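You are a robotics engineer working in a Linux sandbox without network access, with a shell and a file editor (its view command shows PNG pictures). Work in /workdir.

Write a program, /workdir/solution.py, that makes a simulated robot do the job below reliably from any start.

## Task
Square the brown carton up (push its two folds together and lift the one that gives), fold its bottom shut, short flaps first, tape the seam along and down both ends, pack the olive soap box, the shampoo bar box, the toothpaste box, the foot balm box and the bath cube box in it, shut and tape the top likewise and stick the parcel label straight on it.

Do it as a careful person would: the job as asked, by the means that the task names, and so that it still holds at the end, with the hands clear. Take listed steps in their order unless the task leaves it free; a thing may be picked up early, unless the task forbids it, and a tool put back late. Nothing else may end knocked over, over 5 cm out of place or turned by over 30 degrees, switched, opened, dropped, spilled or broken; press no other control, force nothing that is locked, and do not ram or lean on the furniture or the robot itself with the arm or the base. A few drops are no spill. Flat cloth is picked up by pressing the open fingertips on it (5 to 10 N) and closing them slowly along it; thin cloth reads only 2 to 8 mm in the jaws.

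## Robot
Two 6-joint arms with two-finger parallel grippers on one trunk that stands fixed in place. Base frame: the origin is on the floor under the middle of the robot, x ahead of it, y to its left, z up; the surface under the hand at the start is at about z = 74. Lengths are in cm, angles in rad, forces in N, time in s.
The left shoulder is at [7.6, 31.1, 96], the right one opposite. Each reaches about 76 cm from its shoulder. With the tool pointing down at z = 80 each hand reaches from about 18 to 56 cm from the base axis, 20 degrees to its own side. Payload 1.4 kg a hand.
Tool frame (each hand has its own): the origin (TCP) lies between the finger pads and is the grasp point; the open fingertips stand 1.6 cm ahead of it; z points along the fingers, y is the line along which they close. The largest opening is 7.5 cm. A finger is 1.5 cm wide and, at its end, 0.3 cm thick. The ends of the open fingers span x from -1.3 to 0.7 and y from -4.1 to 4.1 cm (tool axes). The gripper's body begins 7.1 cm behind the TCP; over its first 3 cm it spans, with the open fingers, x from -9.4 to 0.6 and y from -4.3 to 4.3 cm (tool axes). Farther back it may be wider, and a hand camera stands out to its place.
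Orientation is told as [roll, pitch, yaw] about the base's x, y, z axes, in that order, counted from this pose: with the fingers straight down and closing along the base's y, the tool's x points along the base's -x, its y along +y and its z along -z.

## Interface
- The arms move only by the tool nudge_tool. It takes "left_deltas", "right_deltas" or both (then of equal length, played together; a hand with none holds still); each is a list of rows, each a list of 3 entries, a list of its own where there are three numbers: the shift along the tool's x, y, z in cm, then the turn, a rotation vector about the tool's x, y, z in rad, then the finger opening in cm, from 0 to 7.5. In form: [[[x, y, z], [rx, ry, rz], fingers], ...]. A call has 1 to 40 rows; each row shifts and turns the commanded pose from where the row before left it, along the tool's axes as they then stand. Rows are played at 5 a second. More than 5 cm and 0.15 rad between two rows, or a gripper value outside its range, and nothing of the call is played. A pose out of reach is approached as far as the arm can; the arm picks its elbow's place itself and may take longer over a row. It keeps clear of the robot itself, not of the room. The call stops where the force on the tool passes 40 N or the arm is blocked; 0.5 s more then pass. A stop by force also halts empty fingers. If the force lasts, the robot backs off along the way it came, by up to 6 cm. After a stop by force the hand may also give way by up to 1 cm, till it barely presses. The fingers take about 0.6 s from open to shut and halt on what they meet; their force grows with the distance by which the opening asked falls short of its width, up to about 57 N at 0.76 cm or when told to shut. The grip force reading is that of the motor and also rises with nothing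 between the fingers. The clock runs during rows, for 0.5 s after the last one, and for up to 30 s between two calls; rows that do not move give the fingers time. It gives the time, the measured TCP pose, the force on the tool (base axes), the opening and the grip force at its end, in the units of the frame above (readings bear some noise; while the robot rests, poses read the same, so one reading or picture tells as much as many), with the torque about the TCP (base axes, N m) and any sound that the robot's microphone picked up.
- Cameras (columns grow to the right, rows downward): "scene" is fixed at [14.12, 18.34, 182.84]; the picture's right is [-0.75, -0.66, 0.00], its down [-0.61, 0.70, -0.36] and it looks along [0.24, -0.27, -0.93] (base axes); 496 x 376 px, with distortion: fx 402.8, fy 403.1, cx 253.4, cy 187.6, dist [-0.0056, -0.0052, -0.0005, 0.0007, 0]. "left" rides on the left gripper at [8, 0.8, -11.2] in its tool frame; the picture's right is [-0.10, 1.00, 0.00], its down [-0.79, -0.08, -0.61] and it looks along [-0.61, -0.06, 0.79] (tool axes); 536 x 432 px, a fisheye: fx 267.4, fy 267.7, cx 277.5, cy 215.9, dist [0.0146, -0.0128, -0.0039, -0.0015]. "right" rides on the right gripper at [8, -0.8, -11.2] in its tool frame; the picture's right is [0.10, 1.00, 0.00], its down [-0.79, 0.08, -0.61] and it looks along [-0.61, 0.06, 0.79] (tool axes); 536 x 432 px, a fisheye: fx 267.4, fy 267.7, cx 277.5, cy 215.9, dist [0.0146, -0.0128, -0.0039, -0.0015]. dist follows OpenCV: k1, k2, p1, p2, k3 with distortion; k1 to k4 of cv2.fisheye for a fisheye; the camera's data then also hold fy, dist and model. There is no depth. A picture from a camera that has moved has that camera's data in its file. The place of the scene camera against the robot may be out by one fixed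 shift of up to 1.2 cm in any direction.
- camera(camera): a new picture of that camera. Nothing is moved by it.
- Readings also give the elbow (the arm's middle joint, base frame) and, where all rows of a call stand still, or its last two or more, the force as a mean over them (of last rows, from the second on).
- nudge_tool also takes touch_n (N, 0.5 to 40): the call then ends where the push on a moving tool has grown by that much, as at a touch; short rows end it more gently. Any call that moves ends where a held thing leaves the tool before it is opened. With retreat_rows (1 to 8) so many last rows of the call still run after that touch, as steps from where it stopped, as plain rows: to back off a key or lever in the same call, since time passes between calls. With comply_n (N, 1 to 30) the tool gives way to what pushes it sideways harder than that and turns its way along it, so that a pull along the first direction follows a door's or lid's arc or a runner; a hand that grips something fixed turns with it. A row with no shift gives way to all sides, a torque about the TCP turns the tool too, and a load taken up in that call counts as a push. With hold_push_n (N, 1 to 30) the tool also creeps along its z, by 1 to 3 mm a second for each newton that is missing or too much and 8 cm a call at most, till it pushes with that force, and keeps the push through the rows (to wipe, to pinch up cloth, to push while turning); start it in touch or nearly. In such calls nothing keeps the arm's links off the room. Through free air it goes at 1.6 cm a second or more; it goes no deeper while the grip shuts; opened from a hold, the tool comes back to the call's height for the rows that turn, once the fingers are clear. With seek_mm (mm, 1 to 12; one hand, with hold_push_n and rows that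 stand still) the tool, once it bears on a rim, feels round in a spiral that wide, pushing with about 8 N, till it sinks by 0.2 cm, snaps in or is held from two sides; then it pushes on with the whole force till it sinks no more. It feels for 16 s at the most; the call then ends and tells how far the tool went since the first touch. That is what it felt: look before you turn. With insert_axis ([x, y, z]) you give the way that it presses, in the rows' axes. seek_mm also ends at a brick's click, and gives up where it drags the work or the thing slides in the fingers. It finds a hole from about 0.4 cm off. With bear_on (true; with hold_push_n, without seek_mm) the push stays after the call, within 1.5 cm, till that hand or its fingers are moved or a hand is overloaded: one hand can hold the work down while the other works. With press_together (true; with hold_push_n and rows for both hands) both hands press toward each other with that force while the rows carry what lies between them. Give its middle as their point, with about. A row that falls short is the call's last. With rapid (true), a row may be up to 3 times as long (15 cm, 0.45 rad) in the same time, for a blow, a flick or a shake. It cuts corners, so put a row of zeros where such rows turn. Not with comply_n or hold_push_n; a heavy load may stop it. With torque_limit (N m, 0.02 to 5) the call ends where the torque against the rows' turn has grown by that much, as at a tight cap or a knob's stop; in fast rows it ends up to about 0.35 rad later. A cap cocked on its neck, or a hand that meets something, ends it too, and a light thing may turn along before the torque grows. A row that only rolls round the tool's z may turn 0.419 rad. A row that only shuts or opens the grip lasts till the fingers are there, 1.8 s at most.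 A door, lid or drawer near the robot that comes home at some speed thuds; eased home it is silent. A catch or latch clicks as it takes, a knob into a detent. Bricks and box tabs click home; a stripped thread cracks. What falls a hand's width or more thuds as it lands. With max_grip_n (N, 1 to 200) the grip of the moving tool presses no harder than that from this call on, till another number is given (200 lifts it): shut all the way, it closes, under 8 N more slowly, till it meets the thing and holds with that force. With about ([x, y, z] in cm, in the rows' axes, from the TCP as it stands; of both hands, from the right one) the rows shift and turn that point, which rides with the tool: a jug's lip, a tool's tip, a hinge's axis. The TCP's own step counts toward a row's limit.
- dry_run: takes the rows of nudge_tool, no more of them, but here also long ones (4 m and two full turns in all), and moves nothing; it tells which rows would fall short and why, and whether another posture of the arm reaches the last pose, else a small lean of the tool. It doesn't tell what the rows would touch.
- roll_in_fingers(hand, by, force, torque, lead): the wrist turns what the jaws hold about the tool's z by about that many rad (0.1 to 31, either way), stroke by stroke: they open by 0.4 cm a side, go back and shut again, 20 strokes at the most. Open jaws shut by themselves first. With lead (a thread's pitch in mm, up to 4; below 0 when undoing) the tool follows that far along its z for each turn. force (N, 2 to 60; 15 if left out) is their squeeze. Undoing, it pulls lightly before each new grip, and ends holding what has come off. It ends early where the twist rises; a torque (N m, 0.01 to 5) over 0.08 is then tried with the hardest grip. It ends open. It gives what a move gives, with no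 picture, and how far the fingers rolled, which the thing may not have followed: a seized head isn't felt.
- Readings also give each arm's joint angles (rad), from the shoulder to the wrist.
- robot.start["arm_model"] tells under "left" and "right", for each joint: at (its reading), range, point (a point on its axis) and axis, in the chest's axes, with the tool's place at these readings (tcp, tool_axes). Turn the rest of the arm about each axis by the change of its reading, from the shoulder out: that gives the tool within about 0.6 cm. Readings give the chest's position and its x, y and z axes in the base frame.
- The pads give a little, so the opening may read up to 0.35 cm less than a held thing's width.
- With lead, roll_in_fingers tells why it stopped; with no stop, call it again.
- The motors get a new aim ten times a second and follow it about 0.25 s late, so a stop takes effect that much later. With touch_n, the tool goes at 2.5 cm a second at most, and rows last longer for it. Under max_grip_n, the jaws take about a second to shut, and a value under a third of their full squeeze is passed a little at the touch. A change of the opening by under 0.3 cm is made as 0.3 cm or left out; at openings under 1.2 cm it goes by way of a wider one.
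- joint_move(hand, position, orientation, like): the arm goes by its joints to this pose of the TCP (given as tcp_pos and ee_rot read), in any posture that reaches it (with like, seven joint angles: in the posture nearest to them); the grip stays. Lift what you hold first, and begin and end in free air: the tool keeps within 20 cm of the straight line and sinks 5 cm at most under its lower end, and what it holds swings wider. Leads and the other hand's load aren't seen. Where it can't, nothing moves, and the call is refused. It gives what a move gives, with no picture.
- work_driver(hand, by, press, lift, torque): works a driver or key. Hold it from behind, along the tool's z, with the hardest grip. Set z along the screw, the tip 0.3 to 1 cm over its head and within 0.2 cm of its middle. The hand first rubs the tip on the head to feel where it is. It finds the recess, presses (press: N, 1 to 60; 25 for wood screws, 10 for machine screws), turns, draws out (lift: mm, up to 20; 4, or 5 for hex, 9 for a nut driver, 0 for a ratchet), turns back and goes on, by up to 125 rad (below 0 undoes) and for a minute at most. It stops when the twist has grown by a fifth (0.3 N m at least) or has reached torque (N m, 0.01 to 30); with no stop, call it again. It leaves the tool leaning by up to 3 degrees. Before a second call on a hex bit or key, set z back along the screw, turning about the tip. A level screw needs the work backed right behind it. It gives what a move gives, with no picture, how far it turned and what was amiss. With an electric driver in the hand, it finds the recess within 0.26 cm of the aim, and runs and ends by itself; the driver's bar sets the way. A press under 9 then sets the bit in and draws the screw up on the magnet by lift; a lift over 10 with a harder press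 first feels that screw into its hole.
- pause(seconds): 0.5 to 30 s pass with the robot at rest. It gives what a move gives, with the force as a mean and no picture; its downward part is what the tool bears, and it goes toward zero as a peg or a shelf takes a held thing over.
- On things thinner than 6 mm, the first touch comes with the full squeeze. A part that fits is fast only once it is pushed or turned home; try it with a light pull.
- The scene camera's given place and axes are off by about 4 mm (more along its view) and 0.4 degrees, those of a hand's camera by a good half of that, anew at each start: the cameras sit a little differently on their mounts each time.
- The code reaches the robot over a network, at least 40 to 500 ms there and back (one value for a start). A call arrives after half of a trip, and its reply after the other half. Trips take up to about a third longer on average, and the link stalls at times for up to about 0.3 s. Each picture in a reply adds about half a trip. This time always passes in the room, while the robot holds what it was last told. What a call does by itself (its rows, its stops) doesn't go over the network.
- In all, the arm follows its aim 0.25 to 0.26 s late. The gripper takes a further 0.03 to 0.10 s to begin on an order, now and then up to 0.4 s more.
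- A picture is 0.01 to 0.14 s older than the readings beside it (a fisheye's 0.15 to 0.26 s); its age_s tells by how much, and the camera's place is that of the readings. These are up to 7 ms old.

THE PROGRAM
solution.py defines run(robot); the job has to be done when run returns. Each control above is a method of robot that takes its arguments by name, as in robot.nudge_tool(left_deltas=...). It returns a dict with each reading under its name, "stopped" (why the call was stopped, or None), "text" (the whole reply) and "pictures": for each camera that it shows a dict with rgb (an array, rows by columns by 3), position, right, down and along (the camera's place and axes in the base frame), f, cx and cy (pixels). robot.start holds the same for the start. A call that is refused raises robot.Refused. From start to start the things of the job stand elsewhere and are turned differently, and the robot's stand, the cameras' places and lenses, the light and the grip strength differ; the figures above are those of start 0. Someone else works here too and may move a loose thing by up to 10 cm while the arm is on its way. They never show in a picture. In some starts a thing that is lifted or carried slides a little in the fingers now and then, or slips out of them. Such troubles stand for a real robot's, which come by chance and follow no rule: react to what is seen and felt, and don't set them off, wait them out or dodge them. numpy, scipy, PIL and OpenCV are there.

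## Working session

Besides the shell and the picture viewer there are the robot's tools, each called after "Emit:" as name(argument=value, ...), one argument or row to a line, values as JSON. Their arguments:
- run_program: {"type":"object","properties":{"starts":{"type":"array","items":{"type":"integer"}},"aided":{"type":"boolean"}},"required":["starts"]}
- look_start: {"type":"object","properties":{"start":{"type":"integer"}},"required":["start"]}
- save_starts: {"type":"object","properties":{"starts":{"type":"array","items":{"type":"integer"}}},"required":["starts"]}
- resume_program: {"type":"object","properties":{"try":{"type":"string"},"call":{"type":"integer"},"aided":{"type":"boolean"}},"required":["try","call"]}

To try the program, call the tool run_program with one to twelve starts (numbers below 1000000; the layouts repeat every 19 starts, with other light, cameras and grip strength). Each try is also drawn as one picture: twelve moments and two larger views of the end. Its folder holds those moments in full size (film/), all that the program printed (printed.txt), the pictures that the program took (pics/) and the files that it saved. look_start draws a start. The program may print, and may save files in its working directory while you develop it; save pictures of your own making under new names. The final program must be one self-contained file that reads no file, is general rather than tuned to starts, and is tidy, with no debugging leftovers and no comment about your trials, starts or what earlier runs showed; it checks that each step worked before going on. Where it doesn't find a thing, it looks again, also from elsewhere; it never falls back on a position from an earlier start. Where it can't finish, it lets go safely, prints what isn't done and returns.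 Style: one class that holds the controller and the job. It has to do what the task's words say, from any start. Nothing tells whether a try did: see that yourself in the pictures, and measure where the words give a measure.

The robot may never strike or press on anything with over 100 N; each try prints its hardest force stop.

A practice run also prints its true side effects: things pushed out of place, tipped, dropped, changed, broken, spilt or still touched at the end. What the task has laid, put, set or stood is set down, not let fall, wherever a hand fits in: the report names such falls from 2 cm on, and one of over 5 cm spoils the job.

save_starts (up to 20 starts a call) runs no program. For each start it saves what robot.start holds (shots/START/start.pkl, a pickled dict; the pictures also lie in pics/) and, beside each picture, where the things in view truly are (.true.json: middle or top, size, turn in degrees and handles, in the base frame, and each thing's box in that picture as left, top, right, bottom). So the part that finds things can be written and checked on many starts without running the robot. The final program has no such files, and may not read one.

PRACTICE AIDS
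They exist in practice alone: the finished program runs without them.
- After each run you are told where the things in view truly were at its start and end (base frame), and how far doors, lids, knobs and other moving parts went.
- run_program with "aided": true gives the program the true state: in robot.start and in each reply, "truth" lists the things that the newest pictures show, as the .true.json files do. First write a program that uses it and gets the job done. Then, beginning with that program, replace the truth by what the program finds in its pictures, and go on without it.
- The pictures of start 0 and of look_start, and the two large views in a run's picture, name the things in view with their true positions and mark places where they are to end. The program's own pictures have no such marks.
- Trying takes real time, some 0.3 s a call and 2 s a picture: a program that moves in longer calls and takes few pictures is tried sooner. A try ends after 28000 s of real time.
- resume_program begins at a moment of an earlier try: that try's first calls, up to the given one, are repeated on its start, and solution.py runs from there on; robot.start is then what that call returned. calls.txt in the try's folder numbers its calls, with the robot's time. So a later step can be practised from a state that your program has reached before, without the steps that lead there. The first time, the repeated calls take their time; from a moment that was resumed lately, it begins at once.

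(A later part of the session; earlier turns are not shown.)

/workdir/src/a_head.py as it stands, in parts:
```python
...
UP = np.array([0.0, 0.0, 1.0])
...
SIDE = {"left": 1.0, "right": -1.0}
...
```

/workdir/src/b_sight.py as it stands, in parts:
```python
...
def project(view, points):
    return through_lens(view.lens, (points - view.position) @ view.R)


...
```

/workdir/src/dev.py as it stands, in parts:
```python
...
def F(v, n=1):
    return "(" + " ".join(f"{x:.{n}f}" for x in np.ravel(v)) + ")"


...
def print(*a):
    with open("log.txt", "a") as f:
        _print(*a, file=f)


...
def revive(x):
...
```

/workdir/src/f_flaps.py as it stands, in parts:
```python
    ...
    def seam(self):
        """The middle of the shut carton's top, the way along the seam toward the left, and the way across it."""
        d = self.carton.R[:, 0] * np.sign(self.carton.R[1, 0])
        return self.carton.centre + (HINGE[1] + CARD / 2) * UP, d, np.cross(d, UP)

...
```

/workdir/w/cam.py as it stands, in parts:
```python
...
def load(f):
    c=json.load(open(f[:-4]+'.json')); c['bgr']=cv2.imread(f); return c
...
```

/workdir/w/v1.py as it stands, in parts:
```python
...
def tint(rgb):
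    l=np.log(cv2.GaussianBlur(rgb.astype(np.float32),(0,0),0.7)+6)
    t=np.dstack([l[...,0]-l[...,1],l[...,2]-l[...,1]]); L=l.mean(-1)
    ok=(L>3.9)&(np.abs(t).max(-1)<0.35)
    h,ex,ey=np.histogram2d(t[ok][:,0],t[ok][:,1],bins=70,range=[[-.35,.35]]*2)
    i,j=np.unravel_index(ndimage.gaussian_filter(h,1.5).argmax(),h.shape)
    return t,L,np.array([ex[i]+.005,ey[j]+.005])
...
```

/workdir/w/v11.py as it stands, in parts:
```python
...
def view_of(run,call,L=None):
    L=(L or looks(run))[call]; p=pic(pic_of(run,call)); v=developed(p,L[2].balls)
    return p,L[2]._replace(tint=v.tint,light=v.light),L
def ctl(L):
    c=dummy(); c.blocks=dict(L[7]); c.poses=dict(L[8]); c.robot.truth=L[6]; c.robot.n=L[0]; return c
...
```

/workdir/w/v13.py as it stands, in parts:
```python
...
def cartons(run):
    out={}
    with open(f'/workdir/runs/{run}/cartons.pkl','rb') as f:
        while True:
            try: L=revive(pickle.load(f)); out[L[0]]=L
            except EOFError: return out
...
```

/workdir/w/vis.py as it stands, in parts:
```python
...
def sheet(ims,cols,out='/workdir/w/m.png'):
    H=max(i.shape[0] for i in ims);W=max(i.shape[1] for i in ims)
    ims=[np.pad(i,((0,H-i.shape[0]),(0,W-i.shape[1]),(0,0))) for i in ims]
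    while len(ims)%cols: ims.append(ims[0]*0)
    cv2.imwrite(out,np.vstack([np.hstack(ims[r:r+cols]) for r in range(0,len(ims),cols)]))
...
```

```bash
cd /workdir; cat src/dev.py; cat build.py; cat w/dry2.py; cat w/par.sh w/lg.sh
```

```text
# ---------------------------------------------------------------- development only
import base64, pickle, traceback, zlib


def F(v, n=1):
    return "(" + " ".join(f"{x:.{n}f}" for x in np.ravel(v)) + ")"


plain = lambda o: (type(o).__name__, [plain(x) for x in o]) if hasattr(o, "_fields") else ("dict", {k: plain(v) for k, v in o.items()}) if isinstance(o, dict) else (type(o).__name__, [plain(x) for x in o]) if isinstance(o, (list, tuple)) else ("raw", o)
_print = print
def print(*a):
    with open("log.txt", "a") as f:
        _print(*a, file=f)


class Counting:
    def __init__(self, robot, n):
        self.robot, self.n, self.start, self.Refused = robot, n, robot.start, robot.Refused
        self.truth = robot.start.get("truth")

    def __getattr__(self, name):
        def call(**k):
            r = getattr(self.robot, name)(**k)
            self.n += 1
            new = r.get("truth")
            old = {t["name"]: t for t in self.truth or [] if "centre" in t}
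            for t in new or []:
                if t["name"] in old and "carton " not in t["name"] and np.linalg.norm(np.subtract(t["centre"], old[t["name"]]["centre"])) > 1.5:
                    near = min(np.linalg.norm(np.subtract(r[h + "_tcp_pos"], t["centre"])) for h in SIDE) if "left_tcp_pos" in r else 99
                    grip = min(r.get(h + "_finger_gap", 7.5) if np.linalg.norm(np.subtract(r.get(h + "_tcp_pos", 0), t["centre"])) < 9 else 7.5 for h in SIDE)
                    if "carton" not in t["name"] and grip > 5.9 or near > 25:
                        print(f"   ** MOVED[{self.n}] {t['name']} {old[t['name']]['centre']} {old[t['name']]['yaw']} -> {t['centre']} {t['yaw']} hand {near:.0f}")
            self.truth = new
            return r
        return call


class Dev(CartonPacker):
    T = None
    fake = None

    def play(self, rows, options):
        qs = {h: inverse_kinematics(h, *(np.array([pose[k] for _, pose in rows[h]]) for k in (0, 1)))[0] if h in rows
              else inverse_kinematics(h, *self.sent[h])[0] for h in SIDE}
        qa = {h: self.joints_at(h, [a for a, _ in rows[h]]) if h in rows else self.joints(h) for h in SIDE}
        apart = [self.arms_apart("left", q["left"], q["right"]).min() + 1.5 for q in (qs, qa)]
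        if min(apart) < 1.5:
            print("   !! arms apart (cmd, aim)", F(apart))
        for h in rows:
            cen, rad = arm_balls(h, qa[h], self.tool_balls(h, rows[h][0][0].gap))
            near = [(round(min((block_distance(b, cen) - rad).min() for b in bl), 1), nm) for nm, bl in self.blocks.items() if nm in ("leaflet", "feeder", "robot") or nm in BOXES and nm not in self.packed and h == "right"]
            if min(near)[0] < 0.5 and "pinch" not in str(options):
                self.warn(f"{h} {min(near)[0]} {min(near)[1]} in " + "<".join(f.name for f in traceback.extract_stack()[-3:-6:-1]))
        stopped = super().play(rows, options)
        if stopped:
            print(f"   ## STOP[{self.robot.n}]", self.last["stopped"], "in", "<".join(f.name for f in traceback.extract_stack()[-3:-6:-1]))
        return stopped

    def warn(self, text):
        print("   !! near", text)

    def say(self, hand, label="", at=TIP):
        p, R = self.pose(hand)
        a = self.aim[hand]
        print(f"[{self.robot.n}] {label} {hand[0]} at={F(p + R @ at)} e={F(p + R @ at - a.p - a.R @ at)} f={F(self.felt(hand, at))} g={self.opening(hand)} {self.last['stopped'] or ''}")

    def truth(self, label="", cam=None, quiet=False):
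        if cam:
            self.robot.camera(camera=cam)
        if self.robot.truth is None:
            return {}
        T = {t["name"].replace("brown carton ", ""): t for t in self.robot.truth}
        self.T = dict(self.T or {}, **T)
        W = {"".join(w[0] for w in k.split()): t["now"] for k, t in T.items() if "now" in t}
        wall = W.get("lw", W.get("rw", 180 - W.get("bw", 180)))
        s = f"wall={wall:.0f} " + " ".join(f"{k}={a:.0f}" for k, a in sorted(W.items()) if k[-1] == "f" and abs(a) > 0.6)
        c, i = T.get("brown carton"), T.get("inside")
        if not quiet:
            print(f"  T{self.robot.n}", label, s, (c["centre"], c["yaw"], c["tilt"]) if c else "", ("in", i["top"], i["yaw"]) if i and not c else "")
        return T

    def dbg(self, label, *hands):
        self.truth(label)
        if hands:
            print("      ", *[f"{h[0]}: e={F(self.point(h, self.aim[h].at) - self.aim[h].p - self.aim[h].R @ self.aim[h].at)} f={F(self.felt(h, self.aim[h].at))} g={self.opening(h)}" for h in hands], self.last["stopped"] or "")

    def dbg_roller(self, step):
        top, d, n = self.seam()
        at = self.aim["right"].at; p = self.point("right", at) - top; f = self.felt("right", at)
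        c = (self.truth(quiet=True).get("brown carton") or {})
        print(f"  R{self.robot.n}", F(step), "->", F([p @ d, p @ n, p[2]]), "f", F([f @ d, f @ n, f[2]]), c.get("centre", ""), c.get("yaw", ""), self.last["stopped"] or "", *re.findall("heard.*", self.last["text"]))

    def dbg_pictures(self):
        self.robot.camera(camera="left")
        T = self.truth("", "scene", True)
        g = T.get("blue tape gun") or {}
        if "handles" in g:
            top, d, n = self.seam()
            v = unit(np.array(g["centre"]) - g["handles"][0]); R = frame(-n - (-n @ v) * v, v) @ turned(UP, -9.9)
            p = np.array(g["centre"]) + R @ GUN_ROLLER - top
            print("       TRUE roller", F([p @ d, p @ n, p[2]]), g["tilt"], g["yaw"])

    def true_carton(self, E):
        T = self.truth("see", None, True)
        if not T:
            return None
        f = T.get("brown carton")
        if f is None:
            f = dict(T["inside"]) if "inside" in T else None
        ref = self.T["brown carton"] if f is None else f
        R = turned(UP, wrapped(ref["yaw"] - bearing(E.R[:, 0]), 180)) @ E.R
        W = {k: t["now"] for k, t in T.items() if "now" in t}
        shear = W.get("left wall", W.get("right wall", 180 - W.get("back wall", 180 - E.shear)))
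        if E.shut: shear = 90.0
        tube = E._replace(R=R, shear=shear)
        for name, ks in (("brown carton", (1, 3)), ("back wall", (1, 3)), ("left wall", (0, 2)), ("right wall", (0, 2))):
            if name in T:
                P = panels(tube)
                off = min((np.array(T[name]["centre"]) - P[k].centre for k in ks), key=np.linalg.norm)
                tube = tube._replace(centre=tube.centre + off)
                break
        flaps = list(E.flaps)
        for name, t in T.items():
            if name.endswith("flap") and (np.array(t["pivot"]) - tube.centre) @ tube.R[:, 2] > 0:
                flaps[int(np.argmin([np.linalg.norm(side_of(tube, k)[0] - t["pivot"]) for k in range(4)]))] = t["now"]
        return on_table(tube._replace(flaps=tuple(flaps)))

    def look(self, camera):
        view = super().look(camera)
        with open("looks.pkl", "ab") as f:
            pickle.dump(plain((self.robot.n, camera, view._replace(tint=None, light=None), {h: self.read_joints(h) for h in SIDE}, self.offsets, self.scene_error, self.robot.truth, self.blocks, self.poses, self.held)), f)
        return view

    def true_of(self, name):
        T = {t["name"].replace("brown carton ", ""): t for t in self.robot.truth or []}
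        t = T.get({"gun": "blue tape gun", "feeder": "parcel label", "flat": "brown carton"}.get(name, name))
        if t:
            return np.array([*(np.array(t["centre"]) + 8 * heading(t["yaw"]) * (name == "flat"))[:2], t["yaw"] + 90 * (name == "feeder")])

    def off(self, name, pose):
        t = self.true_of(name)
        if t is None:
            return "at " + F(pose)
        e = np.array(pose) - t
        return "err " + F([*e[:2], wrapped(e[2], 90 if name in ("shampoo bar box", "foot balm box") else 180 if name in BOXES else 360)])

    def dbg_found(self, name, view, score, support, pose):
        print(f"   find[{self.robot.n}{'h' if view.lens[3] else 's'}] {name[:7]} {self.__dict__.pop('score', 0):.2f}/{support:.2f}/{score} {F(pose, 0)} {self.off(name, pose)}")

    def dbg_thing(self, name, pose):
        print(f"   laid[{self.robot.n}] {name[:7]} {F(pose, 0)} {self.off(name, pose)}")

    def dbg_carton(self, view, E, t, fit, first, agree):
        true = None
        try:
            true = self.true_carton(t)
            err = f"err {F((t.centre - true.centre)[:2])} yaw {wrapped(bearing(t.R[:, 0]) - bearing(true.R[:, 0]), 180):.1f} sh {t.shear - true.shear:.1f} true flaps {F(true.flaps, 0)}"
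        except Exception as e:
            err = repr(e)
        print(f"   SEE[{self.robot.n}] {F(t.centre)} yaw {bearing(t.R[:, 0]):.0f} sh {t.shear:.0f} fl {F(t.flaps, 0)} agree {first:.2f}/{agree:.2f} sup {fit.support:.2f} | {err} | exp {F((E.centre - t.centre)[:2])} {wrapped(bearing(E.R[:, 0]) - bearing(t.R[:, 0]), 180):.0f} {E.shear - t.shear:.0f}")
        with open("cartons.pkl", "ab") as f:
            pickle.dump(plain((self.robot.n, view._replace(tint=None, light=None), E, t, true, self.blocks)), f)

    def dbg_label(self, what):
        top, d, n = self.seam()
        self.robot.camera(camera="scene" if what in ("over", "pressed", "left") else "right")
        t = [t for t in self.robot.truth or [] if t["name"] == "parcel label"]
        print("     L", self.robot.n, what, [(F([(x["centre"] - top) @ v for v in (d, n, UP)]), round(wrapped(x["yaw"] + 90 - bearing(d), 180)), x["tilt"], x["foot_top_z"]) for x in t], self.opening("right"), F(self.felt("right")), self.last["stopped"] or "", *re.findall("heard.*", self.last["text"]))

    def dbg_packed(self):
        self.truth("packed", "left"); self.true_boxes()

    def dbg_inspect(self):
        top, d, n = self.seam()
        views = {"top": self.look("scene")}; calls = {"top": self.robot.n}
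        for hand in SIDE:
            out = SIDE[hand] * d
            if any(self.look_at(hand, top + 12 * out - 4 * UP, far, face=out) for far in (24, 20, 28)):
                views[hand] = self.look(hand); calls[hand] = self.robot.n
            self.park(hand)
        print("   INSPECT", calls)
        with open("inspect.pkl", "ab") as f:
            pickle.dump(plain((calls, {k: v._replace(tint=None, light=None) for k, v in views.items()}, self.carton)), f)

    def nearest(self, hand, aim, names=("walls", "short flaps", "long flaps")):
        tool = self.tool_balls(hand, aim.gap)
        cen, rad = arm_balls(hand, self.joints_at(hand, [aim])[0], tool)
        d, nm, k, i = min(((block_distance(b, cen) - rad).min(), nm, k, (block_distance(b, cen) - rad).argmin()) for nm in names for k, b in enumerate(self.blocks[nm]))
        return f"{d:.1f} {nm[0]}{k} {F(tool[i - 13][:3], 0) if i >= 13 else i}"

    def true_boxes(self):
        top, d, n = self.seam()
        for t in self.robot.truth or []:
            p = np.array(t.get("centre", [999, 0, 0])) - top
            if t["name"] in BOXES and np.linalg.norm(p[:2]) < 14:
                print("       ", t["name"][:8], F([p @ d, p @ n, t["centre"][2] - TABLE]), "yaw", round(wrapped(t["yaw"] - bearing(d), 180)), "tilt", t["tilt"], t["foot_top_z"])

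    def mark(self, name):
        state = {k: v for k, v in self.__dict__.items() if k not in ("robot", "last")}
        with open(f"state_{name}.pkl", "wb") as f:
            pickle.dump((self.robot.n, name, plain(state), {k: v for k, v in self.last.items() if k not in ("pictures", "truth")}), f)
        print(f"== {name} call {self.robot.n} t={self.last['time_s']:.0f}")


def revive(x):
    kind, v = x
    if kind == "raw":
        return v
    if kind == "dict":
        return {k: revive(w) for k, w in v.items()}
    items = [revive(w) for w in v]
    return items if kind == "list" else tuple(items) if kind == "tuple" else globals()[kind](*items)


def make(robot, cls):
    if STATE:
        n, name, state, last = pickle.loads(zlib.decompress(base64.b64decode(STATE)))
        c = cls.__new__(cls)
        c.robot, c.last = Counting(robot, n), last
        c.__dict__.update(revive(state))
        return c, name
    return cls(Counting(robot, 0)), None


def stages(robot, steps):
    c, stage = make(robot, Dev)
    names = [n for n, _ in steps]
    import time
    for name, step in steps[names.index(stage) + 1 if stage else 0:]:
        for k in range(3):
            try:
                if k:
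                    c.withdraw(); c.look_over()
                step(c)
                break
            except (Trouble, robot.Refused) as e:
                print("!! TROUBLE", name, c.robot.n, e, "|", c.last["stopped"], "|", " < ".join(f.name for f in traceback.extract_tb(e.__traceback__)[::-1][:4]))
                _print("trouble", name, c.robot.n, e)
            except Exception:
                print(traceback.format_exc()); _print("crash", name, c.robot.n); return
        else:
            return
        c.mark(name); print("   cpu", round(time.process_time()))
    _print("done")
"""usage: build.py extra.py [state.pkl]   (dev build)  |  build.py final"""
import sys, glob, base64, zlib, pickle
parts = sorted(glob.glob('/workdir/src/[a-y]_*.py'))
s = "".join(open(p).read() for p in parts)
if sys.argv[1] == 'final':
    s += open('/workdir/src/z_run.py').read()
    s = ''.join(l for l in s.splitlines(True) if '#dbg' not in l)
else:
    st = ''
    if len(sys.argv) > 2:
        raw = open(sys.argv[2], 'rb').read()
        st = base64.b64encode(zlib.compress(raw)).decode()
        print('resume at call', pickle.loads(raw)[:2])
    s += open('/workdir/src/dev.py').read() + f"\nSTATE = '{st}'\n" + open(sys.argv[1]).read()
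compile(s, 'solution.py', 'exec')
open('/workdir/solution.py', 'w').write(s)
"""planning check with a perfect robot and no pictures: dry2.py layouts 'stage,stage' [-v]"""
from vis import *
from s12 import truth
import time
V='-v' in sys.argv
import off; _print=off._print
if not V: off.print=lambda *a: None
class Perfect:
    Refused=RuntimeError
    def __init__(s,N): s.start=pickle.load(open(f'/workdir/shots/{N}/start.pkl','rb')); s.t=0
    def reply(s):
        c=s.c; d=dict(c.last,stopped=None,text="snap",truth=None,time_s=s.t)
        for h in SIDE:
            d[h+"_tcp_pos"]=c.aim[h].p; d[h+"_ee_rot"]=Rotation.from_matrix(c.aim[h].R@TOOL_DOWN.T).as_euler("xyz"); d[h+"_finger_gap"]=c.aim[h].gap or (c.w if h==c.wh else 0)
        return d
    def nudge_tool(s,**k): s.t+=0.8+0.2*len(k.get("left_deltas") or k.get("right_deltas")); return s.reply()
    def pause(s,seconds): s.t+=seconds; return s.reply()
class Dry(Dev):
    w,wh=0,None
    def look(s,cam): return s.view
    def refine(s,name,*a,**k): return s.find(name)
    def find(s,name,*a,**k):
        if name not in s.blocks and name!="flat": s.set_pose(name,s.poses[name])
        return True
    def see_carton(s,*a,**k): return s.carton
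    def dbg_pictures(s): pass
    def dbg_label(s,w): pass
    def dbg_packed(s): pass
    def dbg_inspect(s): s.acts.append("see"+"".join(h[0] for h in SIDE if any(s.look_at(h, s.seam()[0] + 12 * SIDE[h]*s.seam()[1] - 4 * UP, far, face=SIDE[h]*s.seam()[1]) for far in (24,20,28)) and not s.park(h)))
    def warn(s,t):
        k=t.split(" ",2)[2]
        if k not in s.__dict__.setdefault("warned",[]) and not ("box" in k and "put_aside" in k) and not ("feeder" in k and "fetch_label" in k): s.warned.append(k); s.acts.append("["+t[0]+t[t.index(" "):].split("<")[0]+"]")
    def pick(s,hand,name,grip): s.wh=hand; s.w=s.box_grip(s.blocks[name][0],*grip)[1]; s.acts.append(hand[0]+":"+name[:4]); super().pick(hand,name,grip)
    def take_gun(s,*a): s.wh,s.w="right",2.2; super().take_gun(*a)
    def lay_gun(s,pose,*a): s.acts.append("gun"+F(s.poses["gun"],0)+F(pose,0)); super().lay_gun(pose,*a)
    def slide_flat(s,place,yaw): s.acts.append("flat"+F(place,0)); super().slide_flat(place,yaw)
    def drag(s,name):
        super().drag(name); h=[h for h in SIDE if h in s.moved][0]; s.acts.append("drag"+h[0]+name[:4]); s.set_pose(name,[*s.moved[h][-1].p[:2]+(s.moved[h][-1].R@TIP)[:2],s.poses[name][2]])
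    def move(s,**k):
        if k.get("step")==1.2: s.moved=k
        return super().move(**k)
    def roll(s,*steps,**k):
        a,z=super().roll(*steps,**k)
        return (a,z-3) if len(steps)==1 and len(steps[0])==5 and steps[0][4]==7 and a>12.5 else (a,z)
LEAF={0:(78,-10,-2),1:(64.7,-5.7,-4),2:(76,6.4,0),3:(67.7,.6,-1),4:(75,-1,2),5:(75.6,-3.7,1),6:(73.8,0,-1),7:(65.3,2.4,-2),8:(64.6,-3.5,-1),9:(69.7,1,1),10:(80,-7.7,0),11:(66.7,9,5),12:(65,0,-6),13:(73.6,1,-4),14:(63,-5,2),15:(54.5,-39,-45),16:(79.7,10,1.5),17:(76,-3,0),18:(61,-13,-1)}
GUNS={0:(50,-56,-4),1:(36,-44,22),2:(47,-39,10),3:(36,-48.5,22),4:(49,-54,16),5:(48,-47,16),9:(47,-49,12),11:(43,-39,17),12:(36,-44,12),15:(3.9,-55.5,-54),17:(47.6,-48.2,0)}
def world(N):
    r=Perfect(N); c=Dry(Counting(r,0)); r.c=c; c.acts=[]; T=truth(N); c.robot.truth=list(T.values())
    p=r.start['pictures']['scene']; c.view=v=developed(p,balls_at({}))
    for name in ("feeder","gun","flat",*BOXES):
        t=c.true_of(name)
        if name=="gun" and N in GUNS: t=GUNS[N]
        if name=="flat" and t is None: t={11:(36,0,-90),16:(51,0,-79)}[N]
        if t is None: t={"gun":(LEAF[N][0]-28,-47,10),"feeder":(28,-57,-50) if N==15 else (60,-38,0)}.get(name,(36,40,0)); _print("   (no truth for",name,")")
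        c.set_pose(name,t)
    c.robot.truth=None
    c.set_pose("leaflet",LEAF[N]); c.calibrate=lambda names:None; c.survey()
    c.table=np.float32([(np.array([*LEAF[N][:2],0])+turned(UP,LEAF[N][2])@[x,y,0])[:2] for x,y in ((-50,-75),(25,-75),(25,60),(-50,60))])[:,None]
    return c
ALL="make_room();open_carton();fold_shut();tape_shut();turn_over();pack_boxes();fold_shut();tape_shut();return_gun();stick_label()"
if __name__=="__main__":
  for N in eval(sys.argv[1]):
    t0=time.time(); c=world(N)
    try:
        for st in (ALL if sys.argv[2]=="all" else sys.argv[2]).split(";"): eval("c."+st)
        res="ok"
    except Trouble as e: res="TROUBLE "+st+" "+str(e)+" | "+" < ".join(f.name for f in traceback.extract_tb(e.__traceback__)[::-1][:4])
    _print(N,res,*c.acts,f"t={c.last['time_s']:.0f} calls={c.robot.n} cpu={time.time()-t0:.0f}",flush=True)
#!/bin/bash
# par.sh 'stages' : dry run on all layouts
cd /workdir/w; export OMP_NUM_THREADS=1 OPENBLAS_NUM_THREADS=1
timeout 570 python3 dry2.py "${2:-list(range(19))}[::2]" "$1" > /tmp/a.txt 2>&1 &
timeout 570 python3 dry2.py "${2:-list(range(19))}[1::2]" "$1" > /tmp/b.txt 2>&1; wait
cat /tmp/a.txt /tmp/b.txt | cut -c1-260 | tail -50
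#!/bin/bash
# lg.sh RUN_START FROM TO : log lines between two call numbers
f=/workdir/runs/${1%_*}_start${1#*_}/log.txt
awk -v a=$2 -v b=$3 '{ if (match($0,/(T|R|L |\[|call |TROUBLE [a-z0-9]+ )[0-9]+[] hs]/)) { s=substr($0,RSTART,RLENGTH); gsub(/TROUBLE [a-z0-9]+ /,"",s); gsub(/[^0-9]/,"",s); if ($0 !~ /choose|pair|clear|slip|lead|foot_top|tilt /) n=s+0 } if (n>=a && n<=b) print }' $f | grep -v "find.*s\]\|cpu\|MOVED\[" | cut -c1-${4:-200}
```

```bash
cd /workdir; grep -n "==\|TROUBLE" runs/075_start{199,200,207,190,191,193}/log.txt | cut -c1-170 | head -70; w/lg.sh 075_199 118 130 170
```

```text
runs/075_start199/log.txt:32:== survey call 37 t=108
runs/075_start199/log.txt:52:== room call 67 t=177
runs/075_start199/log.txt:75:== open call 103 t=285
runs/075_start199/log.txt:99:== fold1 call 126 t=376
runs/075_start199/log.txt:153:== tape1 call 189 t=521
runs/075_start199/log.txt:170:!! TROUBLE turn 204 the carton's flap is not in the fingers | None | stand_up < turn_over < stages
runs/075_start199/log.txt:179:!! TROUBLE turn 213 there is no way to stop the carton's foot | None | choose < tip_over < turn_over < stages
runs/075_start199/log.txt:188:!! TROUBLE turn 224 there is no way to stop the carton's foot | None | choose < tip_over < turn_over < stages
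runs/075_start200/log.txt:31:== survey call 29 t=74
runs/075_start200/log.txt:56:!! TROUBLE room 76 the olive soap box cannot be fetched | None | fetch < clear_site < make_room < stages
runs/075_start200/log.txt:76:!! TROUBLE room 99 the olive soap box cannot be fetched | None | fetch < clear_site < make_room < stages
runs/075_start200/log.txt:97:== room call 118 t=343
runs/075_start200/log.txt:120:== open call 154 t=443
runs/075_start200/log.txt:144:== fold1 call 177 t=528
runs/075_start200/log.txt:174:!! TROUBLE tape1 212 a move fell short: right hand out of reach, approached as far as the arm can: row 1 (row 1: the arm would meet the robo
runs/075_start200/log.txt:190:!! TROUBLE tape1 234 the right arm does not reach far enough | None | travel < tape < tape_shut < stages
runs/075_start200/log.txt:203:!! TROUBLE tape1 251 the right arm does not reach far enough | None | travel < tape < tape_shut < stages
runs/075_start207/log.txt:32:== survey call 35 t=80
runs/075_start207/log.txt:64:== room call 88 t=197
runs/075_start207/log.txt:87:== open call 124 t=292
runs/075_start207/log.txt:111:!! TROUBLE fold1 147 there is no way to take the carton by its flaps | None | choose_pair < lead_by_flaps < swing_round < bring_to
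runs/075_start207/log.txt:119:!! TROUBLE fold1 151 there is no way to take the carton by its flaps | None | choose_pair < lead_by_flaps < swing_round < bring_to
runs/075_start207/log.txt:127:!! TROUBLE fold1 158 there is no way to take the carton by its flaps | None | choose_pair < lead_by_flaps < swing_round < bring_to
runs/075_start190/log.txt:32:== survey call 35 t=79
runs/075_start190/log.txt:69:== room call 90 t=192
runs/075_start190/log.txt:92:== open call 124 t=287
runs/075_start190/log.txt:116:== fold1 call 147 t=364
runs/075_start190/log.txt:156:!! TROUBLE tape1 204 the tape does not hold the flaps | None | tape_shut < stages
runs/075_start190/log.txt:201:!! TROUBLE tape1 265 the tape does not hold the flaps | None | tape_shut < stages
runs/075_start190/log.txt:248:== tape1 call 331 t=694
runs/075_start190/log.txt:269:== turn call 352 t=755
runs/075_start190/log.txt:318:!! TROUBLE pack 394 the toothpaste box is not where it was | None | confirm < pick < pack < pack_boxes
runs/075_start190/log.txt:326:!! TROUBLE pack 403 the toothpaste box is not where it was | None | confirm < pick < pack < pack_boxes
runs/075_start190/log.txt:334:!! TROUBLE pack 414 the toothpaste box is not where it was | None | confirm < pick < pack < pack_boxes
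runs/075_start191/log.txt:33:== survey call 33 t=75
runs/075_start191/log.txt:73:== room call 85 t=185
runs/075_start191/log.txt:96:== open call 121 t=280
runs/075_start191/log.txt:120:== fold1 call 144 t=361
runs/075_start191/log.txt:161:== tape1 call 203 t=466
runs/075_start191/log.txt:182:== turn call 224 t=525
runs/075_start191/log.txt:239:== pack call 274 t=629
runs/075_start191/log.txt:293:== fold2 call 313 t=755
runs/075_start191/log.txt:336:== tape2 call 372 t=861
runs/075_start191/log.txt:339:== gun call 373 t=861
runs/075_start191/log.txt:355:== label call 397 t=916
runs/075_start193/log.txt:33:== survey call 33 t=78
runs/075_start193/log.txt:55:== room call 60 t=143
runs/075_start193/log.txt:78:== open call 96 t=241
runs/075_start193/log.txt:102:== fold1 call 119 t=324
runs/075_start193/log.txt:143:== tape1 call 178 t=431
runs/075_start193/log.txt:164:== turn call 199 t=488
runs/075_start193/log.txt:180:!! TROUBLE pack 211 the foot balm box is not where it was | None | confirm < pick < pack < pack_boxes
runs/075_start193/log.txt:191:!! TROUBLE pack 218 the foot balm box is not where it was | None | confirm < pick < pack < pack_boxes
runs/075_start193/log.txt:247:== pack call 263 t=630
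runs/075_start193/log.txt:301:== fold2 call 302 t=756
runs/075_start193/log.txt:343:== tape2 call 360 t=865
runs/075_start193/log.txt:346:== gun call 361 t=865
runs/075_start193/log.txt:364:== label call 385 t=921
  T119 pushed wall=88 bbf=8 fbf=9 lbf=98 rbf=98 ([36.3, -14.1, 87.1], -32.0, 90) 
       l: e=(-0.3 -0.0 -0.3) f=(-1.8 -4.5 -0.5) g=0.0 r: e=(-0.3 -0.0 -0.3) f=(3.8 5.5 -1.1) g=0.0 
  T120 pushed wall=88 bbf=15 fbf=30 lbf=98 rbf=98 ([36.2, -14.3, 87.1], -32.0, 90) 
       l: e=(0.7 0.6 -1.4) f=(-4.3 -8.1 -2.5) g=0.0 r: e=(-0.3 -0.2 -0.7) f=(4.8 7.5 -3.9) g=0.0 
  T121 pushed wall=88 bbf=1 btf=-1 fbf=81 lbf=98 rbf=98 ([34.3, -16.2, 87.1], -37.0, 90) 
       l: e=(0.5 1.5 -4.7) f=(-3.9 -4.6 -0.4) g=0.0 r: e=(-1.1 -1.0 -2.0) f=(2.5 4.7 -4.8) g=0.0 
  T122 pushed wall=88 bbf=1 btf=2 fbf=90 lbf=98 ltf=-1 rbf=98 ([34.1, -16.4, 87.1], -35.0, 90) 
       l: e=(-2.2 5.2 -8.0) f=(-2.4 -2.4 -3.3) g=0.0 r: e=(-1.2 -1.4 -0.4) f=(1.4 3.5 -18.9) g=0.0 
   SEE[126] (41.9 -3.9 87.1) yaw -33 sh 95 fl (67 48 74 62) agree 0.94/0.94 sup 0.71 | err (5.0 7.4) yaw 2.1 sh 0.0 true flaps (67 48 74 62) | exp (-1.8 -3.0) 1 -7
== fold1 call 126 t=376
   find[129h] gun 0.73/0.93/262 (50 -48 33) err (0.4 0.7 1.5)
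```

```bash
cd /workdir; w/lg.sh 075_191 133 144 170;  w/lg.sh 075_191 296 313 170
```

```text
   SEE[135] (40.0 -7.4 87.1) yaw -30 sh 88 fl (107 3 77 -1) agree 0.93/0.93 sup 0.79 | err (-0.1 -0.0) yaw -0.7 sh 0.0 true flaps (107 3 77 -1) | exp (0.5 0.4) -1 2
   pair fold the long flaps -1.3 {'left': (0, (0, 60, 30)), 'right': (0, (80, 70, 0))} ['(0.31 2.11)', '(0.30 2.11)']
      slip ['(0.95)', '(0.06)']
      lead ['(8.9)', '(6.7)']
  T137 pushed wall=88 bbf=9 fbf=10 lbf=97 rbf=97 ([35.7, -14.5, 87.1], -31.0, 90) 
       l: e=(0.1 0.2 -0.4) f=(-3.2 -4.3 -0.9) g=0.0 r: e=(-0.2 -0.1 -0.3) f=(2.8 5.3 -1.5) g=0.0 
  T138 pushed wall=88 bbf=28 fbf=30 lbf=97 rbf=97 ([35.7, -14.5, 87.1], -31.0, 90) 
       l: e=(0.3 0.4 -1.1) f=(-3.8 -7.7 -3.3) g=0.0 r: e=(-0.2 -0.2 -0.5) f=(3.3 6.5 -3.9) g=0.0 
  T139 pushed wall=88 bbf=53 fbf=67 ftf=4 lbf=97 rbf=97 ([35.5, -14.9, 87.1], -31.0, 90) 
       l: e=(1.0 0.9 -0.8) f=(-2.8 -6.5 -7.2) g=0.0 r: e=(-0.3 -0.6 -1.1) f=(1.5 3.6 -5.6) g=0.0 
  T140 pushed wall=88 bbf=90 fbf=90 ftf=4 lbf=97 rbf=97 ([35.5, -14.8, 87.1], -31.0, 90) 
       l: e=(0.9 1.3 -0.8) f=(-1.2 -2.0 -15.8) g=0.0 r: e=(-0.4 -1.2 -0.5) f=(0.3 2.4 -17.0) g=0.0 
   SEE[144] (39.9 -7.8 87.1) yaw -31 sh 87 fl (97 53 88 52) agree 0.96/0.96 sup 0.91 | err (0.0 0.0) yaw 0.3 sh 0.0 true flaps (97 53 88 52) | exp (0.1 0.4) 1 1
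== fold1 call 144 t=361
   SEE[296] (40.6 -7.2 79.3) yaw -32 sh 90 fl (69 3 88 -1) agree 0.88/0.89 sup 0.89 | err (0.2 -0.1) yaw 0.4 sh 0.1 true flaps (69 3 88 -1) | exp (-0.1 0.2) 1 -0
   choose hold the short flap down [(-0.58, 'right', (0, -20, 0))]
  T298 pinned wall=88 bbf=90 btf=-1 fbf=90 rbf=90 rtf=112 ([44.8, -0.1, 79.2], -32.0, 90) 
       r: e=(-1.2 -0.3 -1.1) f=(-0.4 -0.3 -19.0) g=0.0 
   choose fold a long flap [(-1.91, 'left', (-3.5, (320, 50, 60)))]
      slip ['(1.22)']
      lead ['(9.7)']
  T300 pushed wall=88 bbf=90 btf=-1 fbf=90 ftf=9 rbf=90 rtf=112 ([44.8, -0.1, 79.2], -32.0, 90) 
       l: e=(0.1 0.3 -0.2) f=(-2.4 -5.4 -1.1) g=0.0 
  T301 pushed wall=88 bbf=90 btf=-1 fbf=90 ftf=27 rbf=90 rtf=112 ([44.8, -0.1, 79.2], -32.0, 90) 
       l: e=(0.3 0.5 -0.9) f=(-3.8 -7.6 -3.2) g=0.0 
  T302 pushed wall=88 bbf=90 btf=-1 ftf=61 ltf=95 rbf=90 rtf=112 ([44.8, -0.1, 79.2], -32.0, 90) 
       l: e=(0.4 0.7 -1.0) f=(-2.6 -5.7 -6.2) g=0.0 
  T303 pushed wall=88 bbf=90 btf=-1 ftf=90 ltf=95 rbf=90 rtf=112 ([44.8, -0.1, 79.2], -32.0, 90) 
       l: e=(0.3 1.3 -0.8) f=(0.0 -2.8 -15.0) g=0.0 
   choose fold a long flap [(-0.01, 'right', (-3.5, (60, 70, 0)))]
      slip ['(0.01)']
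      lead ['(7.7)']
  T306 pushed wall=88 btf=11 fbf=90 ftf=90 ltf=95 rbf=90 rtf=90 ([44.8, -0.1, 79.2], -32.0, 90) 
       r: e=(-0.2 0.0 -0.1) f=(2.7 4.5 -1.3) g=0.0 
  T307 pushed wall=88 btf=30 fbf=90 ftf=90 ltf=95 rbf=90 rtf=90 ([44.8, -0.1, 79.2], -32.0, 90) 
       r: e=(-0.3 -0.2 -0.8) f=(4.0 6.9 -3.7) g=0.0 
  T308 pushed wall=88 btf=64 fbf=90 ftf=90 ltf=95 rbf=90 rtf=90 ([44.8, -0.1, 79.2], -32.0, 90) 
       r: e=(-0.3 -0.7 -1.1) f=(1.5 3.8 -5.7) g=0.0 
  T309 pushed wall=88 bbf=90 btf=90 fbf=90 ftf=90 ltf=95 rtf=90 ([44.8, -0.1, 79.2], -32.0, 90) 
       r: e=(-0.4 -1.3 -0.5) f=(0.6 2.8 -17.5) g=0.0 
   SEE[313] (40.6 -7.2 79.3) yaw -32 sh 90 fl (92 57 86 50) agree 0.92/0.92 sup 0.95 | err (0.2 -0.2) yaw 0.2 sh 0.1 true flaps (92 57 86 50) | exp (-0.0 0.0) 0 -0
== fold2 call 313 t=755
```

```bash
cd /workdir; grep -h INSPECT runs/075_start{190,191,193,199}/log.txt; cat w/see.py; cat w/vis.py; cat w/off.py; cat w/v11.py; cat w/ed.py
```

```text
   INSPECT {'top': 328, 'left': 330}
   INSPECT {'top': 200, 'left': 202}
   INSPECT {'top': 369, 'left': 371}
   INSPECT {'top': 394, 'left': 396}
   INSPECT {'top': 175, 'left': 177}
   INSPECT {'top': 357, 'left': 359}
   INSPECT {'top': 382, 'left': 384}
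   INSPECT {'top': 186, 'left': 188}
"""see.py cols scale run:call[:x0,y0,x1,y1] ... (run may be left out after the first)"""
from vis import *
ims=[]; run=None
for a in sys.argv[3:]:
    p=a.split(':')
    if '_' in p[0]: run=p.pop(0).replace('_','_start')
    im=cv2.imread(pic_of(run,int(p[0])))
    if len(p)>1: c=[int(v) for v in p[1].split(',')]; im=im[c[1]:c[3],c[0]:c[2]]
    sc=float(sys.argv[2]); im=cv2.resize(im,None,fx=sc,fy=sc,interpolation=cv2.INTER_CUBIC if sc>1 else cv2.INTER_AREA)
    cv2.putText(im,run[-3:]+':'+p[0],(3,14),0,0.5,(0,255,255),1); ims.append(im)
sheet(ims,int(sys.argv[1]))
from off import *
import json, os, time
def pic(f):
    c=json.load(open(f[:-4]+'.json')); c['rgb']=cv2.imread(f)[...,::-1]; return c
def mount(hand,N):
    st=pickle.load(open(f'/workdir/shots/{N}/start.pkl','rb')); p=st['pictures'][hand]
    R=Rotation.from_euler("xyz",st[hand+"_ee_rot"]).as_matrix()@TOOL_DOWN
    return R.T@(np.array(p['position'])-st[hand+'_tcp_pos']), R.T@np.column_stack([p[k] for k in ('right','down','along')])
def tool_of(p,hand,N=0):
    t,M=mount(hand,N); u,_,v=np.linalg.svd(np.column_stack([p[k] for k in ('right','down','along')])@M.T); R=u@v
    return np.array(p['position'])-R@t,R
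def balls_at(poses, cam=None, gap=7.5):
    out=[]
    for h in SIDE:
        q=inverse_kinematics(h,*poses[h])[0] if h in poses else PARKED
        tool=hand_balls(gap)
        if h==cam: tool=tool[tool[:,0]<1]
        cen,rad=arm_balls(h,q,tool); out.append(np.column_stack([cen,rad+(0.25 if h==cam else 1.5)]))
    return np.vstack(out)
def draw(im,view,blocks,colours=None,col=(0,255,255),screens=(),k=1):
    o,p,a,rim=visible_edges(view,blocks,colours or ['x']*len(blocks),screens)
    for (x,y),r in zip(project(view,placed(blocks,o,p)),rim):
        cv2.circle(im,(int(((x+.5)*k-.5)*16),int(((y+.5)*k-.5)*16)),14,col if r else (255,128,0),-1,cv2.LINE_AA,4)
def canvas(p,k=1): return cv2.resize(np.ascontiguousarray(p['rgb'][...,::-1]),None,fx=k,fy=k,interpolation=cv2.INTER_CUBIC)
def sheet(ims,cols,out='/workdir/w/m.png'):
    H=max(i.shape[0] for i in ims);W=max(i.shape[1] for i in ims)
    ims=[np.pad(i,((0,H-i.shape[0]),(0,W-i.shape[1]),(0,0))) for i in ims]
    while len(ims)%cols: ims.append(ims[0]*0)
    cv2.imwrite(out,np.vstack([np.hstack(ims[r:r+cols]) for r in range(0,len(ims),cols)]))
def flat_tube(f):
    u=heading(f['yaw']); return on_table(Tube(np.array(f["centre"])+8*u,np.column_stack([u,UP,np.cross(u,UP)]),2.0,False,(0,0,0,0)))
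def pic_of(run,call):
    """file of the picture taken at this call (run like '073_start190' or '73:190')"""
    d=glob.glob(f'/workdir/runs/{run}')[0]
    cams=[int(l.split()[0]) for l in open(d+'/calls.txt') if l.split()[-1]=='camera']
    files=sorted(glob.glob(d+'/pics/*.png'),key=lambda f:int(os.path.basename(f).split('_')[0]))
    files=[f for f in files if not os.path.basename(f).startswith('000')]
    return dict(zip(cams[::-1],files[::-1]))[call]
"""offline harness: from off import *; c=dummy()"""
import glob, pickle, sys
exec("".join(open(p).read() for p in sorted(glob.glob('/workdir/src/[a-y]_*.py'))) + open('/workdir/src/dev.py').read())
class Fake:
    Refused = RuntimeError
    def __init__(s, start=0): s.start = pickle.load(open(f'/workdir/shots/{start}/start.pkl','rb'))
print = _print
def dummy(start=0):
    c = Dev(Counting(Fake(start), 0))
    for h in SIDE: c.aim[h] = Aim(*chain(h, PARKED)[2:], 0.0, np.zeros(3), TIP)
    return c
"""v11.py name run:call ... draws the thing as believed after that look"""
from vis import *
def looks(run):
    out={}
    with open(f'/workdir/runs/{run}/looks.pkl','rb') as f:
        while True:
            try: L=revive(pickle.load(f)); out[L[0]]=L
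            except EOFError: return out
def view_of(run,call,L=None):
    L=(L or looks(run))[call]; p=pic(pic_of(run,call)); v=developed(p,L[2].balls)
    return p,L[2]._replace(tint=v.tint,light=v.light),L
def ctl(L):
    c=dummy(); c.blocks=dict(L[7]); c.poses=dict(L[8]); c.robot.truth=L[6]; c.robot.n=L[0]; return c
if __name__=="__main__":
  ims=[]
  for a in sys.argv[2:]:
    run,call=a.split(':'); run=run.replace('_','_start'); p,v,L=view_of(run,int(call)); c=ctl(L)
    name=sys.argv[1]; ok=c.find(name,v,c.poses.get(name,(48,-48))[:2],14)
    im=canvas(p)
    t=c.poses.get(name,c.true_of(name))
    if t is not None:
        cols,bl=zip(*((co,b) for co,bs in looks_of(name) for b in bs)); draw(im,v,moved(bl,*t),cols,screens=c.screens(name))
    ims.append(im)
  sheet(ims,3)
def sub(p, old, new, count=1):
    p='/workdir/src/'+p; s=open(p).read(); assert old in s, (p, old[:70]); open(p,'w').write(s.replace(old,new,count))
def cut(p, a, b, new=""):
    p='/workdir/src/'+p; s=open(p).read(); i=s.index(a); j=s.index(b,i) if b else len(s); open(p,'w').write(s[:i]+new+s[j:])
```

```bash
cd /workdir/w; cat > v14.py <<'E'
"""rectified top + end views of a taped carton: v14.py run:call ... (tint share map beside)"""
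from v11 import *
def cartons(run):
    out={}
    with open(f'/workdir/runs/{run}/cartons.pkl','rb') as f:
        while True:
            try: L=revive(pickle.load(f)); out[L[0]]=L
            except EOFError: return out
if __name__=="__main__":
  ims=[]
  for a in sys.argv[1:]:
    run,call=a.split(':'); run=run.replace('_','_start'); call=int(call); p,v,L=view_of(run,call); c=ctl(L)
    C=cartons(run); c.carton=C[max(k for k in C if k<=call)][3]; top,d,n=c.seam()
    s=np.arange(-14,14,1/9); t=np.arange(-10,10,1/9)
    if L[1]=="scene": P=top+s[None,:,None]*d+t[:,None,None]*n
    else: P=top+SIDE[L[1]]*11.85*d+s[None,:,None]*n-(t[:,None,None]+7)*UP
    px=project(v,P).astype(np.float32)
    im=cv2.remap(np.ascontiguousarray(p['rgb'][...,::-1]),px,None,cv2.INTER_LINEAR)
    sh=cv2.remap((v.tint@np.float32([0.55,-0.83])).astype(np.float32),px,None,cv2.INTER_LINEAR)
    cv2.putText(im,a[4:],(3,14),0,0.5,(0,255,255),1)
    print(a,F(np.median(sh[:,95:158] if L[1]=="scene" else sh[40:60].T[36:216],axis=1)[::9],2))
    ims.append(np.hstack([im,cv2.applyColorMap(np.uint8(np.clip((sh-0.2)/0.6,0,1)*255),cv2.COLORMAP_JET)]))
  sheet(ims,2)
E
python3 v14.py 075_190:328 075_190:330 075_191:200 075_191:202 075_191:369 075_191:371 075_193:357 075_193:359 075_199:186 075_193:382
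```

```text
075_190:328 (0.42 0.42 0.37 0.39 0.40 0.39 0.40 0.42 0.83 0.92 0.93 0.94 0.85 0.43 0.40 0.40 0.40 0.39 0.27 0.01)
075_190:330 (0.06 0.13 0.33 0.39 0.39 0.39 0.39 0.61 1.10 1.11 1.10 1.13 0.47 0.39 0.40 0.39 0.39 0.39 0.03 0.02)
075_191:200 (0.00 0.01 0.31 0.39 0.40 0.40 0.40 0.42 0.87 0.92 0.92 0.94 0.78 0.41 0.40 0.40 0.40 0.39 0.31 0.03)
075_191:202 (0.00 -0.00 0.03 0.29 0.38 0.38 0.37 0.39 1.09 1.08 1.10 1.07 1.08 0.39 0.38 0.38 0.38 0.38 0.35 0.03)
075_191:369 (-0.00 0.01 0.30 0.39 0.39 0.39 0.40 0.41 0.83 0.92 0.91 0.92 0.76 0.40 0.39 0.39 0.39 0.38 0.28 0.02)
075_191:371 (-0.01 -0.01 0.00 0.22 0.37 0.37 0.37 0.37 0.94 0.92 0.91 0.88 0.85 0.37 0.37 0.37 0.37 0.36 0.33 0.02)
075_193:357 (-0.00 0.02 0.32 0.39 0.40 0.40 0.40 0.43 0.80 0.91 0.93 0.93 0.80 0.41 0.40 0.40 0.40 0.40 0.31 0.05)
075_193:359 (-0.01 -0.00 0.24 0.05 0.33 0.37 0.37 0.37 0.98 0.95 0.92 0.90 0.82 0.38 0.37 0.37 0.38 0.37 0.24 0.04)
075_199:186 (0.34 0.34 0.32 0.32 0.31 0.33 0.33 0.33 0.31 0.36 0.34 0.35 0.34 0.35 0.35 0.35 0.34 0.34 0.21 -0.04)
075_193:382 (-0.01 0.01 0.28 0.39 0.40 0.40 0.39 0.40 0.13 0.03 0.03 0.03 0.03 0.03 0.04 0.04 0.27 0.39 0.33 0.06)
```

View /workdir/w/m.png

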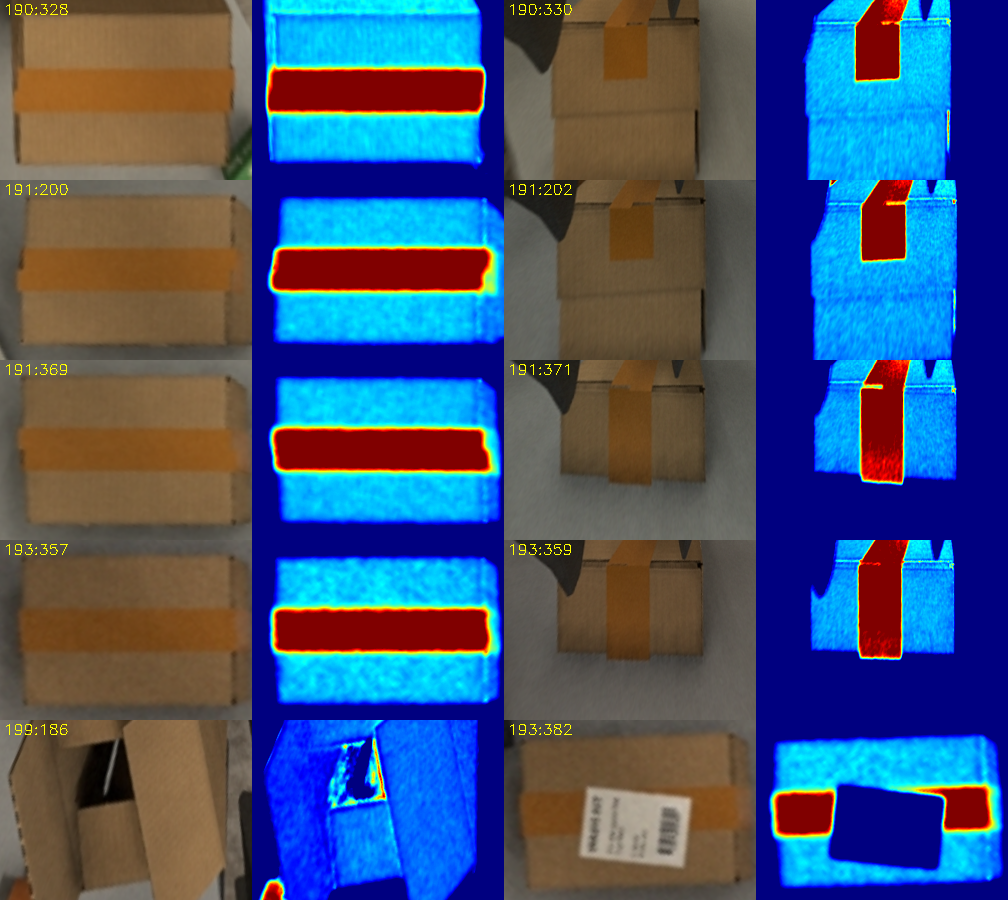

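```bash
cd /workdir; w/lg.sh 075_193 361 381 200; w/lg.sh 075_191 373 393 200; cd w; python3 see.py 3 0.62 075_193:364 367 369 075_191:376 379 381
```

```text
== gun call 361 t=865
   choose lay the label [(-1.85, 'right', ((30, 34, -1), 1, -1))]
   find[364h] feeder 0.00/0.70/258 (61 -30 -23) err (1.3 0.5 0.5)
   !! near right 0.4 feeder in fetch_label<stick_label<stages
   !! near right -0.1 feeder in fingers<fetch_label<stick_label
     L 367 pinched [('(-29.4 -10.3 -2.6)', 7, 0, [81.5, 82.5])] 0.82 (8.7 -0.6 -5.7) 
   !! near right -0.1 feeder in fetch_label<stick_label<stages
   ## STOP[368] stopped in row 11 (right hand): the held thing left the tool; the commanded pose is now the measured one in fetch_label<stick_label<stages
     L 369 peeled [('(-20.2 -12.5 1.0)', 5, 46, [81.5, 89.7])] 0.03 (-0.0 0.0 0.0) stopped in row 11 (right hand): the held thing left the tool; the commanded pose is now the measured one
     L 371 over [('(-1.6 1.7 7.5)', -4, 45, [88.1, 96.2])] 0.03 (0.3 0.0 0.0) 
     L 373 laid [('(-0.3 2.1 1.1)', -4, 4, [84.5, 87.0])] 0.03 (1.8 0.3 -0.5) 
     L 376 left [('(0.2 1.9 -0.1)', -7, 1, [84.5, 84.6])] 1.52 (-1.0 -0.2 0.5) 
   choose press the label on [(-0.25, 'right', (0, -10))]
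     L 380 pressed [('(0.2 1.9 -0.1)', -7, 0, [84.4, 84.5])] 4.03 (-0.1 -0.3 0.6) 
   INSPECT {'top': 382, 'left': 384}
== gun call 373 t=861
   choose lay the label [(-0.68, 'right', ((0, 34, -1), 1, -1))]
   find[376h] feeder 0.00/0.75/257 (59 -37 7) err (0.2 0.2 0.6)
   !! near right 0.3 feeder in fetch_label<stick_label<stages
   !! near right -0.2 feeder in fingers<fetch_label<stick_label
     L 379 pinched [('(-31.4 -15.3 -2.1)', 39, 0, [81.5, 83.6])] 0.05 (2.5 -0.3 -3.0) 
   !! near right 0.1 feeder in fetch_label<stick_label<stages
     L 381 peeled [('(-22.5 -22.0 6.4)', 39, 47, [87.0, 95.0])] 0.05 (-2.8 0.8 1.7) 
     L 383 over [('(-1.4 3.3 7.2)', 1, 48, [87.8, 95.8])] 0.05 (0.2 -0.1 0.1) 
     L 385 laid [('(-0.6 3.1 0.9)', 1, 0, [84.4, 86.6])] 0.05 (-0.5 -0.1 0.2) 
     L 388 left [('(-0.1 3.0 -0.1)', 1, 0, [84.4, 84.6])] 1.55 (-1.8 0.8 1.4) 
   choose press the label on [(-0.25, 'right', (0, -10))]
     L 392 pressed [('(-0.1 3.0 -0.1)', 1, 0, [84.4, 84.5])] 4.05 (-0.5 -0.5 1.9) 
   INSPECT {'top': 394, 'left': 396}
```

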